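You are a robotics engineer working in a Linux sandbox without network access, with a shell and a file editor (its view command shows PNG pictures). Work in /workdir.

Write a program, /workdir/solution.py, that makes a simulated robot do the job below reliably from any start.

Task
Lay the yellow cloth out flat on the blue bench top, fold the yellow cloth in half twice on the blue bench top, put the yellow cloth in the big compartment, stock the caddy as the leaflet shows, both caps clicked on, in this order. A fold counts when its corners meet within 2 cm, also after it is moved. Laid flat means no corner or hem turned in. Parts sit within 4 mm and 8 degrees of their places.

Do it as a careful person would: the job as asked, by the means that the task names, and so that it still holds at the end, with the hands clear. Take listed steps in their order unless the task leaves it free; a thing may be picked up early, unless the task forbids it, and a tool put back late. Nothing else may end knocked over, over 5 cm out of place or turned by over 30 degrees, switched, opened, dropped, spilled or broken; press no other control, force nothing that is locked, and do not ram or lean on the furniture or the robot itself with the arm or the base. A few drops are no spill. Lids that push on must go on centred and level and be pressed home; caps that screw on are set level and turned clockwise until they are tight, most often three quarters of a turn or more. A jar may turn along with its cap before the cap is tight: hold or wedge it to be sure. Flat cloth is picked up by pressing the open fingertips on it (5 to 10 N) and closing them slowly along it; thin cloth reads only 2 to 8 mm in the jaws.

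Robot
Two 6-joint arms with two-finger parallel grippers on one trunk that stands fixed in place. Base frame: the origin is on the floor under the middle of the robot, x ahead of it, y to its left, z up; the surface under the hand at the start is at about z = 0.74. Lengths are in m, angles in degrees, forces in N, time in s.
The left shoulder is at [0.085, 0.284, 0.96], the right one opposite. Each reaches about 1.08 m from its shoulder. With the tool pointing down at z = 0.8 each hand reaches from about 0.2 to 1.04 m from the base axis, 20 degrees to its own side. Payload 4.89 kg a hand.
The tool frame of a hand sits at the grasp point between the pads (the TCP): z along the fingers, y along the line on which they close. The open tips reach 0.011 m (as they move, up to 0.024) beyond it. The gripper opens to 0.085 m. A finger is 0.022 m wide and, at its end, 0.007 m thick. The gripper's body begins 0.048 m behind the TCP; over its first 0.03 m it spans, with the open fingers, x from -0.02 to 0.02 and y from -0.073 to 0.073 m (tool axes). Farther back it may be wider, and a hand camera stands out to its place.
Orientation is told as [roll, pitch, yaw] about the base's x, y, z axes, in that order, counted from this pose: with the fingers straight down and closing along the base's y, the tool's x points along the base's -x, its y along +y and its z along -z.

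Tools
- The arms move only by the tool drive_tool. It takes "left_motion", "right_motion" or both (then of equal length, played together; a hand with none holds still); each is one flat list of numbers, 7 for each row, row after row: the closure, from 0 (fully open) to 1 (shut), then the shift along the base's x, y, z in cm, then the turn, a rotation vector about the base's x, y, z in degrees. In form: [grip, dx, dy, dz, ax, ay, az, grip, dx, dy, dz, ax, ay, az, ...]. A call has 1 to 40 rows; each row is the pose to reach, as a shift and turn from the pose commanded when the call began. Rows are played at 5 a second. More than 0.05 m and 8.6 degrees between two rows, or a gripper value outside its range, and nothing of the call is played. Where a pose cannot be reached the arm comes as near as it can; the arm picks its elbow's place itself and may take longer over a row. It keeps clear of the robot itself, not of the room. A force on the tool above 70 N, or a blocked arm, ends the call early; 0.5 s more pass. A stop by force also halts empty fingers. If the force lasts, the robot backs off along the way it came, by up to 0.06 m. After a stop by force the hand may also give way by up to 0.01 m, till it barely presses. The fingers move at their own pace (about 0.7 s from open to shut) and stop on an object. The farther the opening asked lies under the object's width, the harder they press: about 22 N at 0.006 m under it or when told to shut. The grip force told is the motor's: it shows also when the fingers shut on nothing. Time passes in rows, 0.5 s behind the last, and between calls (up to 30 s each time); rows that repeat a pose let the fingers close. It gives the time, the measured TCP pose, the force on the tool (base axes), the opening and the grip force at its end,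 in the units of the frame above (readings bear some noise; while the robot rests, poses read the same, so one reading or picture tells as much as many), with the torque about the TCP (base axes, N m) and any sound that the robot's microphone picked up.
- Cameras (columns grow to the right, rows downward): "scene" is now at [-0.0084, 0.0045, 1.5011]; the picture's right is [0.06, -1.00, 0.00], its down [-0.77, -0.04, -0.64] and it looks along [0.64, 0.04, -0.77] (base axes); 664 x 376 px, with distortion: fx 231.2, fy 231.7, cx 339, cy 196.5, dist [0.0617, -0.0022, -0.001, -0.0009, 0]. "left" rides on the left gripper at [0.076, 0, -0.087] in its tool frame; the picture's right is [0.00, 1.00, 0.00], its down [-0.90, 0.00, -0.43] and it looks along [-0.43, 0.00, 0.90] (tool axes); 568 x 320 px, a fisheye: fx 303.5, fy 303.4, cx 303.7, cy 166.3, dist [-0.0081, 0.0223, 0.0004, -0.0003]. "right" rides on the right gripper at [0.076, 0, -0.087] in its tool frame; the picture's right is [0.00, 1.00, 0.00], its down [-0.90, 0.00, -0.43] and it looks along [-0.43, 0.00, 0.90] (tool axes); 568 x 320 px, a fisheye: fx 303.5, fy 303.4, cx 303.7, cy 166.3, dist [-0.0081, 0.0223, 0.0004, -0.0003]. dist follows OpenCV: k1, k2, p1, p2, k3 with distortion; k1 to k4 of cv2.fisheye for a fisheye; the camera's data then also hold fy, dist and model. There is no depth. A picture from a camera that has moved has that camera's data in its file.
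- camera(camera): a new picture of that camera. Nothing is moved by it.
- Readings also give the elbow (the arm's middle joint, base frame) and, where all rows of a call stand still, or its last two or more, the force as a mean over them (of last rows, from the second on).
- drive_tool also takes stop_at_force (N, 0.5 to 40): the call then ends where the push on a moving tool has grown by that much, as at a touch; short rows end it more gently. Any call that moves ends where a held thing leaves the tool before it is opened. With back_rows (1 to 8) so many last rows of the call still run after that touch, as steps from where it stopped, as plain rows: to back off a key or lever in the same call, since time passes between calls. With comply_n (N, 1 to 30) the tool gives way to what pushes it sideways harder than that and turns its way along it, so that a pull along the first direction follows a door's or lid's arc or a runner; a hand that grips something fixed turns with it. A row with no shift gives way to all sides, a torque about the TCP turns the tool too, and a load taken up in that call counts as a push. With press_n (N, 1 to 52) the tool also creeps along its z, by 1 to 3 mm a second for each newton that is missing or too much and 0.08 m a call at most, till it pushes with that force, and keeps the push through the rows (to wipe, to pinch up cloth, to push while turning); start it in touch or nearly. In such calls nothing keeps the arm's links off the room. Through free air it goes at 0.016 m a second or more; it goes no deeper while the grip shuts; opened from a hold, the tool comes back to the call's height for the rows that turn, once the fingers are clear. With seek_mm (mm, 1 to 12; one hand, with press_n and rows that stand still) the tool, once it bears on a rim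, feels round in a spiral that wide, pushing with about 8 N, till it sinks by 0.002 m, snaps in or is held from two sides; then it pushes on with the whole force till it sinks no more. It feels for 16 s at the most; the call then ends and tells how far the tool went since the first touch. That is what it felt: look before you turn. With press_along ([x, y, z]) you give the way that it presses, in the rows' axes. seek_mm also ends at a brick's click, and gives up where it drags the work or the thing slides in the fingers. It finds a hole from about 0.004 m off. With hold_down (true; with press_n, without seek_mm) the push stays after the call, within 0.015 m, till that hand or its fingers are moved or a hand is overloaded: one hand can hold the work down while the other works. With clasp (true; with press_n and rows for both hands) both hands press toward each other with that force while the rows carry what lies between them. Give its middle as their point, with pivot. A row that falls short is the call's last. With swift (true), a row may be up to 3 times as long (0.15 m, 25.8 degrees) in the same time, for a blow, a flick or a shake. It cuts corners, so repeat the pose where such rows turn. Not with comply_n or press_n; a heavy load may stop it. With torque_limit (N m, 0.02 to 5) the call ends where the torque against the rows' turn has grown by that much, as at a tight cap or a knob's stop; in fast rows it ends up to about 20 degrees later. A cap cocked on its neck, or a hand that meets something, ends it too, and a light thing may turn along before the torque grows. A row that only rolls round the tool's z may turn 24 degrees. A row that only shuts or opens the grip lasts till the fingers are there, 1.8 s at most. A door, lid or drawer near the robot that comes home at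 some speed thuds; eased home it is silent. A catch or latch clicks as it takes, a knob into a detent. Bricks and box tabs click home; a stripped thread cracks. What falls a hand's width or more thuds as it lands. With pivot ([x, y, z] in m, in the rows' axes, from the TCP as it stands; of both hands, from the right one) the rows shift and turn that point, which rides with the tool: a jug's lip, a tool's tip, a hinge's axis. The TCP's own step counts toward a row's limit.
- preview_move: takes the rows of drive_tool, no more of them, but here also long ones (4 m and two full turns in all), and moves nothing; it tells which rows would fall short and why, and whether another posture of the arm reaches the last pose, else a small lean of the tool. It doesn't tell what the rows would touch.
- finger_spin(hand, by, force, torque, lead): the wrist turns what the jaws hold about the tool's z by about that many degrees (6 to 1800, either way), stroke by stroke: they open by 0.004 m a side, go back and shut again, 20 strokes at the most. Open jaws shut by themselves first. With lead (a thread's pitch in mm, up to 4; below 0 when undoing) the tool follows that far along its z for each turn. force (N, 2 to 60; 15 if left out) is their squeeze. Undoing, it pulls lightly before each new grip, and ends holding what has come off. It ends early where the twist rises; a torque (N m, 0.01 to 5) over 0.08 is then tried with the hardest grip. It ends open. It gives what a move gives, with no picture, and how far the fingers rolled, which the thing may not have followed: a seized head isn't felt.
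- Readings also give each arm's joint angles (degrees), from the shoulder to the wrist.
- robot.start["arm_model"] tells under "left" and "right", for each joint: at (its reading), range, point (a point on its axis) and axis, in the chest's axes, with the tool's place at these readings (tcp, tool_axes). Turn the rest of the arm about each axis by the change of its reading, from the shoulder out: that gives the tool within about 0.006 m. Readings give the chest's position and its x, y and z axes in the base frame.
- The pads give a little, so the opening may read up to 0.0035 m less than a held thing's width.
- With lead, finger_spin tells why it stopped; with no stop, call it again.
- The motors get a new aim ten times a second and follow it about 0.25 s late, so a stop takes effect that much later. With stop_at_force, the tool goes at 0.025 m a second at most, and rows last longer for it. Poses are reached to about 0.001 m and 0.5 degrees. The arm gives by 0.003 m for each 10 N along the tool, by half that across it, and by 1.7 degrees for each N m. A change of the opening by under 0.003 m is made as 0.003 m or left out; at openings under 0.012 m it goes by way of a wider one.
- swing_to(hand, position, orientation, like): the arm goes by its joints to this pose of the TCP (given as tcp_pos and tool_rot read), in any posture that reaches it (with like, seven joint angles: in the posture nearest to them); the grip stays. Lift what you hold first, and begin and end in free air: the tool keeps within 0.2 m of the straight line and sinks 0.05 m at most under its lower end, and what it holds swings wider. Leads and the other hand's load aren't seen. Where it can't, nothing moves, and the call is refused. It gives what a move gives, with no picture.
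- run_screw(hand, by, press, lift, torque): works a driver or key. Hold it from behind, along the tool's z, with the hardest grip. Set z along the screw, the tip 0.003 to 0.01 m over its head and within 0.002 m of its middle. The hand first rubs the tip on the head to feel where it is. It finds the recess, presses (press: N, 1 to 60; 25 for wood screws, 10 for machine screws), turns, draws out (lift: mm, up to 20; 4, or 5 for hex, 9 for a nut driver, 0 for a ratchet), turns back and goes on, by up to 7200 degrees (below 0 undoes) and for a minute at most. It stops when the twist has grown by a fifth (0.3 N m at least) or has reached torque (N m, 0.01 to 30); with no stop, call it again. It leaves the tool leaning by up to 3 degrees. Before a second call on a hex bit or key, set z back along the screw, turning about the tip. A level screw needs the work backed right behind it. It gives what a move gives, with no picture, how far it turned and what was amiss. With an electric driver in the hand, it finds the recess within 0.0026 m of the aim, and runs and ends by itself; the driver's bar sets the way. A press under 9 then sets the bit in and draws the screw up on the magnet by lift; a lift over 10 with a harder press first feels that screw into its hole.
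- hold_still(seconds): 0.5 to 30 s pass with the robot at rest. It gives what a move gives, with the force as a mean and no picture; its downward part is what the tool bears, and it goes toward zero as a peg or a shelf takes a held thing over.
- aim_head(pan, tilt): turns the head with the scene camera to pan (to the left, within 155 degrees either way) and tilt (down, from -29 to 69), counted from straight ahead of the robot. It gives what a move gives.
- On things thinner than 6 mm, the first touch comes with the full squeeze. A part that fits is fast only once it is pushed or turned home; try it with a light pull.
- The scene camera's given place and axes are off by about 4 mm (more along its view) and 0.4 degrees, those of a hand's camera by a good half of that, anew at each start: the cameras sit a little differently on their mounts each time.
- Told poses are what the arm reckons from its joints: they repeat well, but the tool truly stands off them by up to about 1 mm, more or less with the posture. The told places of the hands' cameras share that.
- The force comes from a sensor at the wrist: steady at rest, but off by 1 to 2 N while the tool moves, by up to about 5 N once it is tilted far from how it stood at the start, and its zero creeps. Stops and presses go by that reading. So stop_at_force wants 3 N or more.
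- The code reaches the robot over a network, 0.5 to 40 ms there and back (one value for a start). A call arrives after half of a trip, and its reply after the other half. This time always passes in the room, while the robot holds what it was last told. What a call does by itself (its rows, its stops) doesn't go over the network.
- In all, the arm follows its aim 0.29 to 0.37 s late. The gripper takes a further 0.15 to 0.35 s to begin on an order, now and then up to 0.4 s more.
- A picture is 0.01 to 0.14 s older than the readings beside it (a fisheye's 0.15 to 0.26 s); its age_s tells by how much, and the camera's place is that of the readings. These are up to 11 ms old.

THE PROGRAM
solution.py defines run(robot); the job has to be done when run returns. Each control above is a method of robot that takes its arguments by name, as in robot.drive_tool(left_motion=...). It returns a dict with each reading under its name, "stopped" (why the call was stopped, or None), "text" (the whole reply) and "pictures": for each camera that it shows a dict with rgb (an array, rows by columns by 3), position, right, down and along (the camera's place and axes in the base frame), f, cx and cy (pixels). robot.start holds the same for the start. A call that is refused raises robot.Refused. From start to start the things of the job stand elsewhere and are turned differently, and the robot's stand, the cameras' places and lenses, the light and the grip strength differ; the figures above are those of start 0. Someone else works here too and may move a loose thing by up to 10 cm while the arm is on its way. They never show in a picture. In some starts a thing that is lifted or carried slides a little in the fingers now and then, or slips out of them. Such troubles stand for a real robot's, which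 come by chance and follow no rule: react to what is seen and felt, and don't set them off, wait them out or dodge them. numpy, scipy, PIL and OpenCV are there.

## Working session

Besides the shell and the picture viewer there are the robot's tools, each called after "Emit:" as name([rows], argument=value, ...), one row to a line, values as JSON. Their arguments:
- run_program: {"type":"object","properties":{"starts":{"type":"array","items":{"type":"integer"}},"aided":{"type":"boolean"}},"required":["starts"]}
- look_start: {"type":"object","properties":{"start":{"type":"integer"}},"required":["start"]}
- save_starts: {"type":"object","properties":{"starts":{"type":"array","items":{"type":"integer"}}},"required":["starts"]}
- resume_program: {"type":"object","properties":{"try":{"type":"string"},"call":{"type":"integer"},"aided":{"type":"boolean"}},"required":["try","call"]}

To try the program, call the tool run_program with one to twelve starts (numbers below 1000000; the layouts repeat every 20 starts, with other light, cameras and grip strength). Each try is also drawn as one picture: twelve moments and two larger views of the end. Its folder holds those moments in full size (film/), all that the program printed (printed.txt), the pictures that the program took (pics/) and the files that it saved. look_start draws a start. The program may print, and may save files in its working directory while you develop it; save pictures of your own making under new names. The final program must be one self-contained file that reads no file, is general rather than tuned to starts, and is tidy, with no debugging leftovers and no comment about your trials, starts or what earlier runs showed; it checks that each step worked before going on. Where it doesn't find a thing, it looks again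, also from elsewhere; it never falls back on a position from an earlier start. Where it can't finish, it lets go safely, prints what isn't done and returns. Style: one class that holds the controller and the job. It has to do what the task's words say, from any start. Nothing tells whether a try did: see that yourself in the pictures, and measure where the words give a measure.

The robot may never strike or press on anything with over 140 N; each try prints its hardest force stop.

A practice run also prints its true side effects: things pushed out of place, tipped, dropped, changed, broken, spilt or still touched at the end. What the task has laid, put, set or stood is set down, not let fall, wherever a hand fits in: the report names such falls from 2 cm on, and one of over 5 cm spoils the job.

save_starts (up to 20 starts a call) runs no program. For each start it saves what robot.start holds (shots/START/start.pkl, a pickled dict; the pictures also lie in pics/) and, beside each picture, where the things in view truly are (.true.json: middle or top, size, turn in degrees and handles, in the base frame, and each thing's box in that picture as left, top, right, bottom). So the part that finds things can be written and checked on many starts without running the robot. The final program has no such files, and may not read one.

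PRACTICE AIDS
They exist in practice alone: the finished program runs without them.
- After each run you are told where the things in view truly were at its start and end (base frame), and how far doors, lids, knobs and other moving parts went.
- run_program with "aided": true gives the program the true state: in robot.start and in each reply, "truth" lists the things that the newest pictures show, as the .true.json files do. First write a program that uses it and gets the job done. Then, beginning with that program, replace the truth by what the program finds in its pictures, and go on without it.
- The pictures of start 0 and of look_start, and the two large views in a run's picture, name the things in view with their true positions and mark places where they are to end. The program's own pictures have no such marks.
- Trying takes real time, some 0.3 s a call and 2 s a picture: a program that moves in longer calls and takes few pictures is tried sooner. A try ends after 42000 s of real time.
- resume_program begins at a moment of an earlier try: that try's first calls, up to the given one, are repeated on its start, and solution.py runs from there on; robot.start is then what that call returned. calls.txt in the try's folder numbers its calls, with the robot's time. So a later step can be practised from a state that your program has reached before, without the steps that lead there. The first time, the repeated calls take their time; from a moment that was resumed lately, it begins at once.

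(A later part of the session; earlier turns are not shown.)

View /workdir/tmp/a.png

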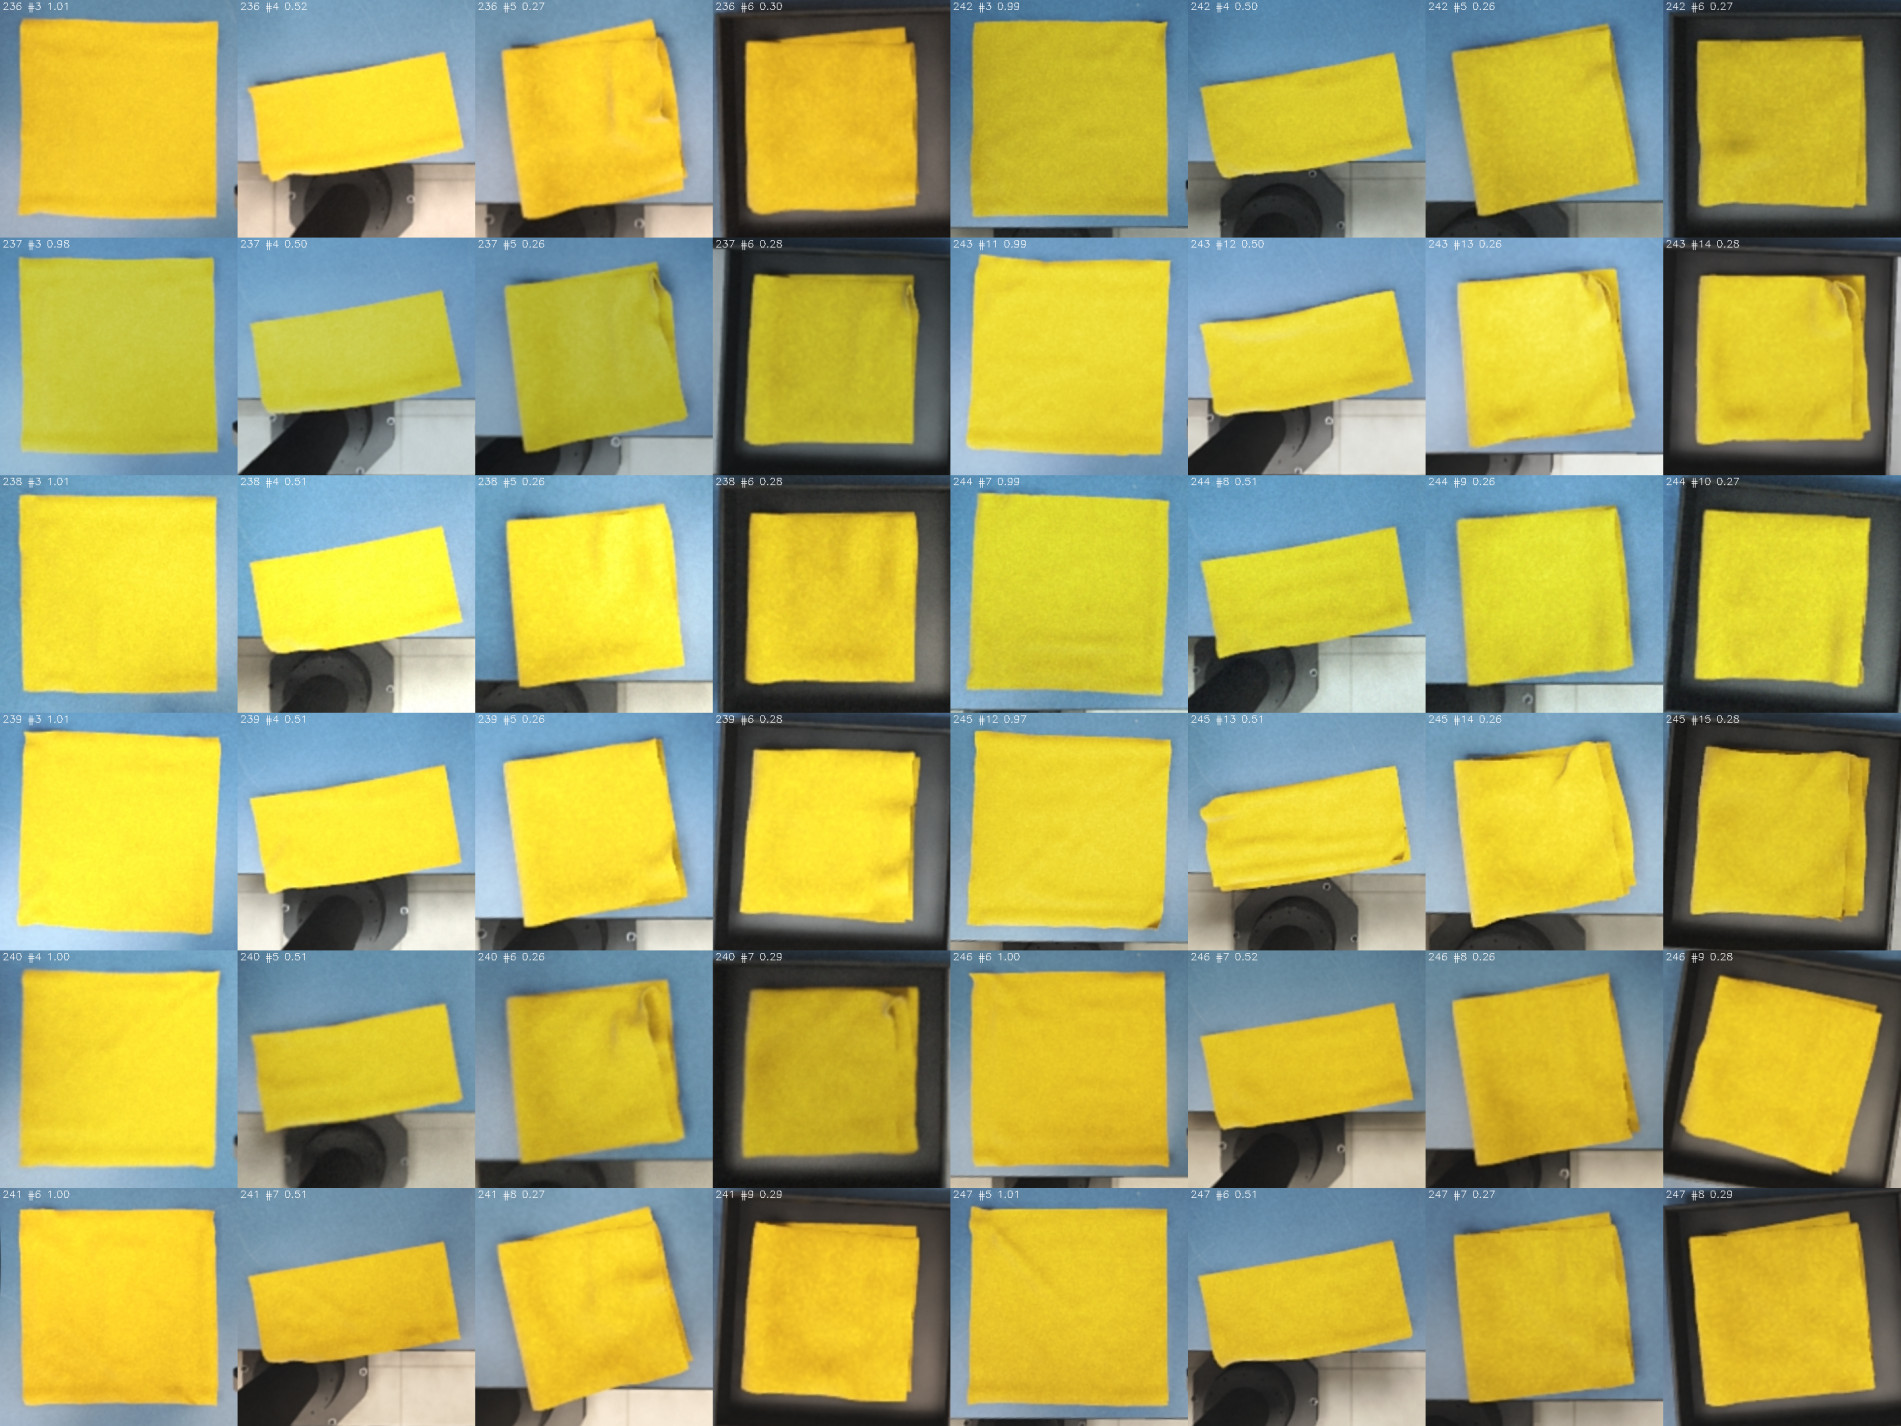

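```bash
cd /workdir && cmp solution.py tmp/solution_091.py && echo same && python -c "import ast;t=ast.parse(open('solution.py').read());print([ (type(n).__name__,getattr(n,'name','')) for n in t.body if isinstance(n,(ast.ClassDef,ast.FunctionDef))])" && wc solution.py && grep -nE "open\(|imwrite|imread|pickle|truth|np\.save|np\.load|\.save\(" solution.py; grep -niE "#.*(start [0-9]|trial|earlier run|batch)" solution.py; grep -n "print(" solution.py; ls
```

```text
same
[('FunctionDef', 'round_part'), ('FunctionDef', 'unit'), ('FunctionDef', 'dist'), ('FunctionDef', 'xyz'), ('FunctionDef', 'heading'), ('FunctionDef', 'way'), ('FunctionDef', 'across'), ('FunctionDef', 'wrap'), ('FunctionDef', 'placed'), ('FunctionDef', 'seen_from'), ('FunctionDef', 'yawed'), ('FunctionDef', 'pitched'), ('FunctionDef', 'yaw_of'), ('FunctionDef', 'rectangle'), ('FunctionDef', 'bezier'), ('FunctionDef', 'at_height'), ('FunctionDef', 'leaned'), ('FunctionDef', 'closure'), ('FunctionDef', 'tip_reach'), ('FunctionDef', 'hand_boxes'), ('FunctionDef', 'hand_points'), ('FunctionDef', 'hand_clearance'), ('FunctionDef', 'arm_heading'), ('FunctionDef', 'wrist_joints'), ('FunctionDef', 'arm_clearance'), ('FunctionDef', 'arm_slack'), ('FunctionDef', 'within_reach'), ('FunctionDef', 'tips_at'), ('FunctionDef', 'tips_over'), ('FunctionDef', 'lay_stations'), ('FunctionDef', 'scooping'), ('FunctionDef', 'lower_tip_at'), ('FunctionDef', 'hem_scoop'), ('FunctionDef', 'fold_scoop'), ('FunctionDef', 'finger_shadow'), ('FunctionDef', 'make_view'), ('FunctionDef', 'project'), ('FunctionDef', 'trimmed'), ('FunctionDef', 'read_picture'), ('FunctionDef', 'make_grid'), ('FunctionDef', 'read_map'), ('FunctionDef', 'from_above'), ('FunctionDef', 'blobs'), ('FunctionDef', 'disc'), ('FunctionDef', 'grown'), ('FunctionDef',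 'shrunk'), ('FunctionDef', 'yellowness'), ('FunctionDef', 'is_bench'), ('FunctionDef', 'cloth_mask'), ('FunctionDef', 'outline'), ('FunctionDef', 'fit_line'), ('FunctionDef', 'crossing'), ('FunctionDef', 'outline_corners'), ('FunctionDef', 'picture_corners'), ('FunctionDef', 'sight_lines_meet'), ('FunctionDef', 'see_cloth'), ('FunctionDef', 'true_corner_odds'), ('FunctionDef', 'fit_quad'), ('FunctionDef', 'corners_from'), ('FunctionDef', 'reach_of'), ('FunctionDef', 'drift_seen'), ('FunctionDef', 'is_flat'), ('FunctionDef', 'is_doubled'), ('FunctionDef', 'is_folded'), ('FunctionDef', 'shade_near'), ('FunctionDef', 'is_halved'), ('FunctionDef', 'is_quartered'), ('FunctionDef', 'is_tidy'), ('FunctionDef', 'runs_along'), ('FunctionDef', 'length_spanned'), ('FunctionDef', 'has_moved'), ('FunctionDef', 'insert_pattern'), ('FunctionDef', 'best_match'), ('FunctionDef', 'spot_caddy'), ('FunctionDef', 'insert_colour'), ('FunctionDef', 'tray_pattern'), ('FunctionDef', 'spot_tray'), ('FunctionDef', 'hole_rims'), ('FunctionDef', 'find_rims'), ('FunctionDef', 'fit_caddy'), ('FunctionDef', 'radius_at'), ('FunctionDef', 'middle_of'), ('FunctionDef', 'mantle'), ('FunctionDef', 'slope_at'), ('FunctionDef', 'hidden'), ('FunctionDef', 'part_edges'), ('FunctionDef', 'part_faces'), ('FunctionDef', 'study'), ('FunctionDef', 'likeness'), ('FunctionDef', 'settle'), ('FunctionDef', 'colour_peaks'), ('FunctionDef', 'lying_pose'), ('FunctionDef', 'settle_lying'), ('ClassDef', 'CaddyJob'), ('FunctionDef', 'run')]
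  1958  13500 109007 solution.py
1953:            print("A call was refused:", refusal)
1954:        print("Not done: " + "; ".join(undone) if undone else "The job is done.")
__pycache__
build.sh
dev
pics
runs
shots
solution.py
src
start0
tmp
```

```bash
cd /workdir && ls runs | tail -16; d=$(ls -d runs/091* | head -1); ls $d | head -20; for f in $(find runs/091* -name printed.txt | sort); do echo "$f: $(tail -2 $f | tr '\n' ' ')"; done; f=$(find runs/091* -name calls.txt | sort | head -1); head -c 1500 $f; echo; for f in $(find runs/091* -name calls.txt | sort); do echo "$f $(wc -l < $f) $(grep -ciE 'slip|left the|leaves|lost|thud' $f)"; done
```

```text
090_start1027
090_start1028
090_start1029
090_start1030
091_start236
091_start237
091_start238
091_start239
091_start240
091_start241
091_start242
091_start243
091_start244
091_start245
091_start246
091_start247
calls.txt
film
film.png
pics
printed.txt
solution.py
runs/091_start236/printed.txt: The job is done. 
runs/091_start237/printed.txt: The job is done. 
runs/091_start238/printed.txt: The job is done. 
runs/091_start239/printed.txt: The job is done. 
runs/091_start240/printed.txt: The job is done. 
runs/091_start241/printed.txt: The job is done. 
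runs/091_start242/printed.txt: The job is done. 
runs/091_start243/printed.txt: The job is done. 
runs/091_start244/printed.txt: The job is done. 
runs/091_start245/printed.txt: The job is done. 
runs/091_start246/printed.txt: The job is done. 
runs/091_start247/printed.txt: The job is done. 
1 4.3 s drive_tool
2 4.3 s camera
3 4.4 s camera
4 8.5 s drive_tool
5 8.5 s camera
6 10.5 s drive_tool
7 10.5 s camera
8 12.5 s drive_tool
9 12.5 s camera
10 16.4 s drive_tool
11 16.4 s camera
12 22.3 s drive_tool
13 22.3 s camera
14 26.2 s drive_tool
15 26.2 s camera
16 28.8 s drive_tool
17 28.8 s camera
18 31.4 s drive_tool
19 31.4 s camera
20 34.0 s drive_tool
21 34.0 s camera
22 36.5 s drive_tool
23 36.5 s camera
24 41.7 s drive_tool
25 47.8 s drive_tool
26 47.8 s camera
27 50.9 s drive_tool
28 50.9 s camera
29 53.4 s drive_tool
30 53.4 s camera
31 57.1 s drive_tool
32 57.2 s camera
33 59.1 s drive_tool
34 59.1 s camera
35 63.5 s drive_tool
36 65.3 s drive_tool
37 69.2 s drive_tool
38 70.8 s drive_tool
39 70.9 s preview_move
40 76.4 s drive_tool
41 77.4 s drive_tool
42 78.7 s drive_tool
43 85.8 s drive_tool
44 87.0 s drive_tool
45 91.2 s drive_tool
46 99.9 s drive_tool
47 102.4 s drive_tool
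48 103.2 s drive_tool
49 103.3 s preview_move
50 105.2 s drive_tool
51 113.1 s drive_tool
52 115.4 s drive_tool
53 117.1 s drive_tool
54 122.8 s drive_tool
55 122.8 s camera
56 125.3 s drive_tool
57 125.3 s camera
58 125.4 s preview_move
59 131.9 s drive_tool
60 133.0 s drive_tool
61 134.2 s drive_tool
62 136.5 s drive_tool
63 137.8 s drive_tool
64 142.3 s drive_tool
65 144.3 s drive_tool
66 145.2 s drive_tool
67 146.1 s drive_tool
68 151.7 s drive_tool
69 153.9 s drive_tool
70 155.5 s drive_tool
71 157.6 s drive_tool
72 159.9 s drive_tool
73 161.3 s drive_tool
74 167.6 s drive_tool
75
runs/091_start236/calls.txt 271 0
runs/091_start237/calls.txt 278 0
runs/091_start238/calls.txt 282 0
runs/091_start239/calls.txt 273 0
runs/091_start240/calls.txt 295 0
runs/091_start241/calls.txt 341 0
runs/091_start242/calls.txt 267 0
runs/091_start243/calls.txt 408 0
runs/091_start244/calls.txt 357 0
runs/091_start245/calls.txt 443 0
runs/091_start246/calls.txt 325 0
runs/091_start247/calls.txt 313 0
```

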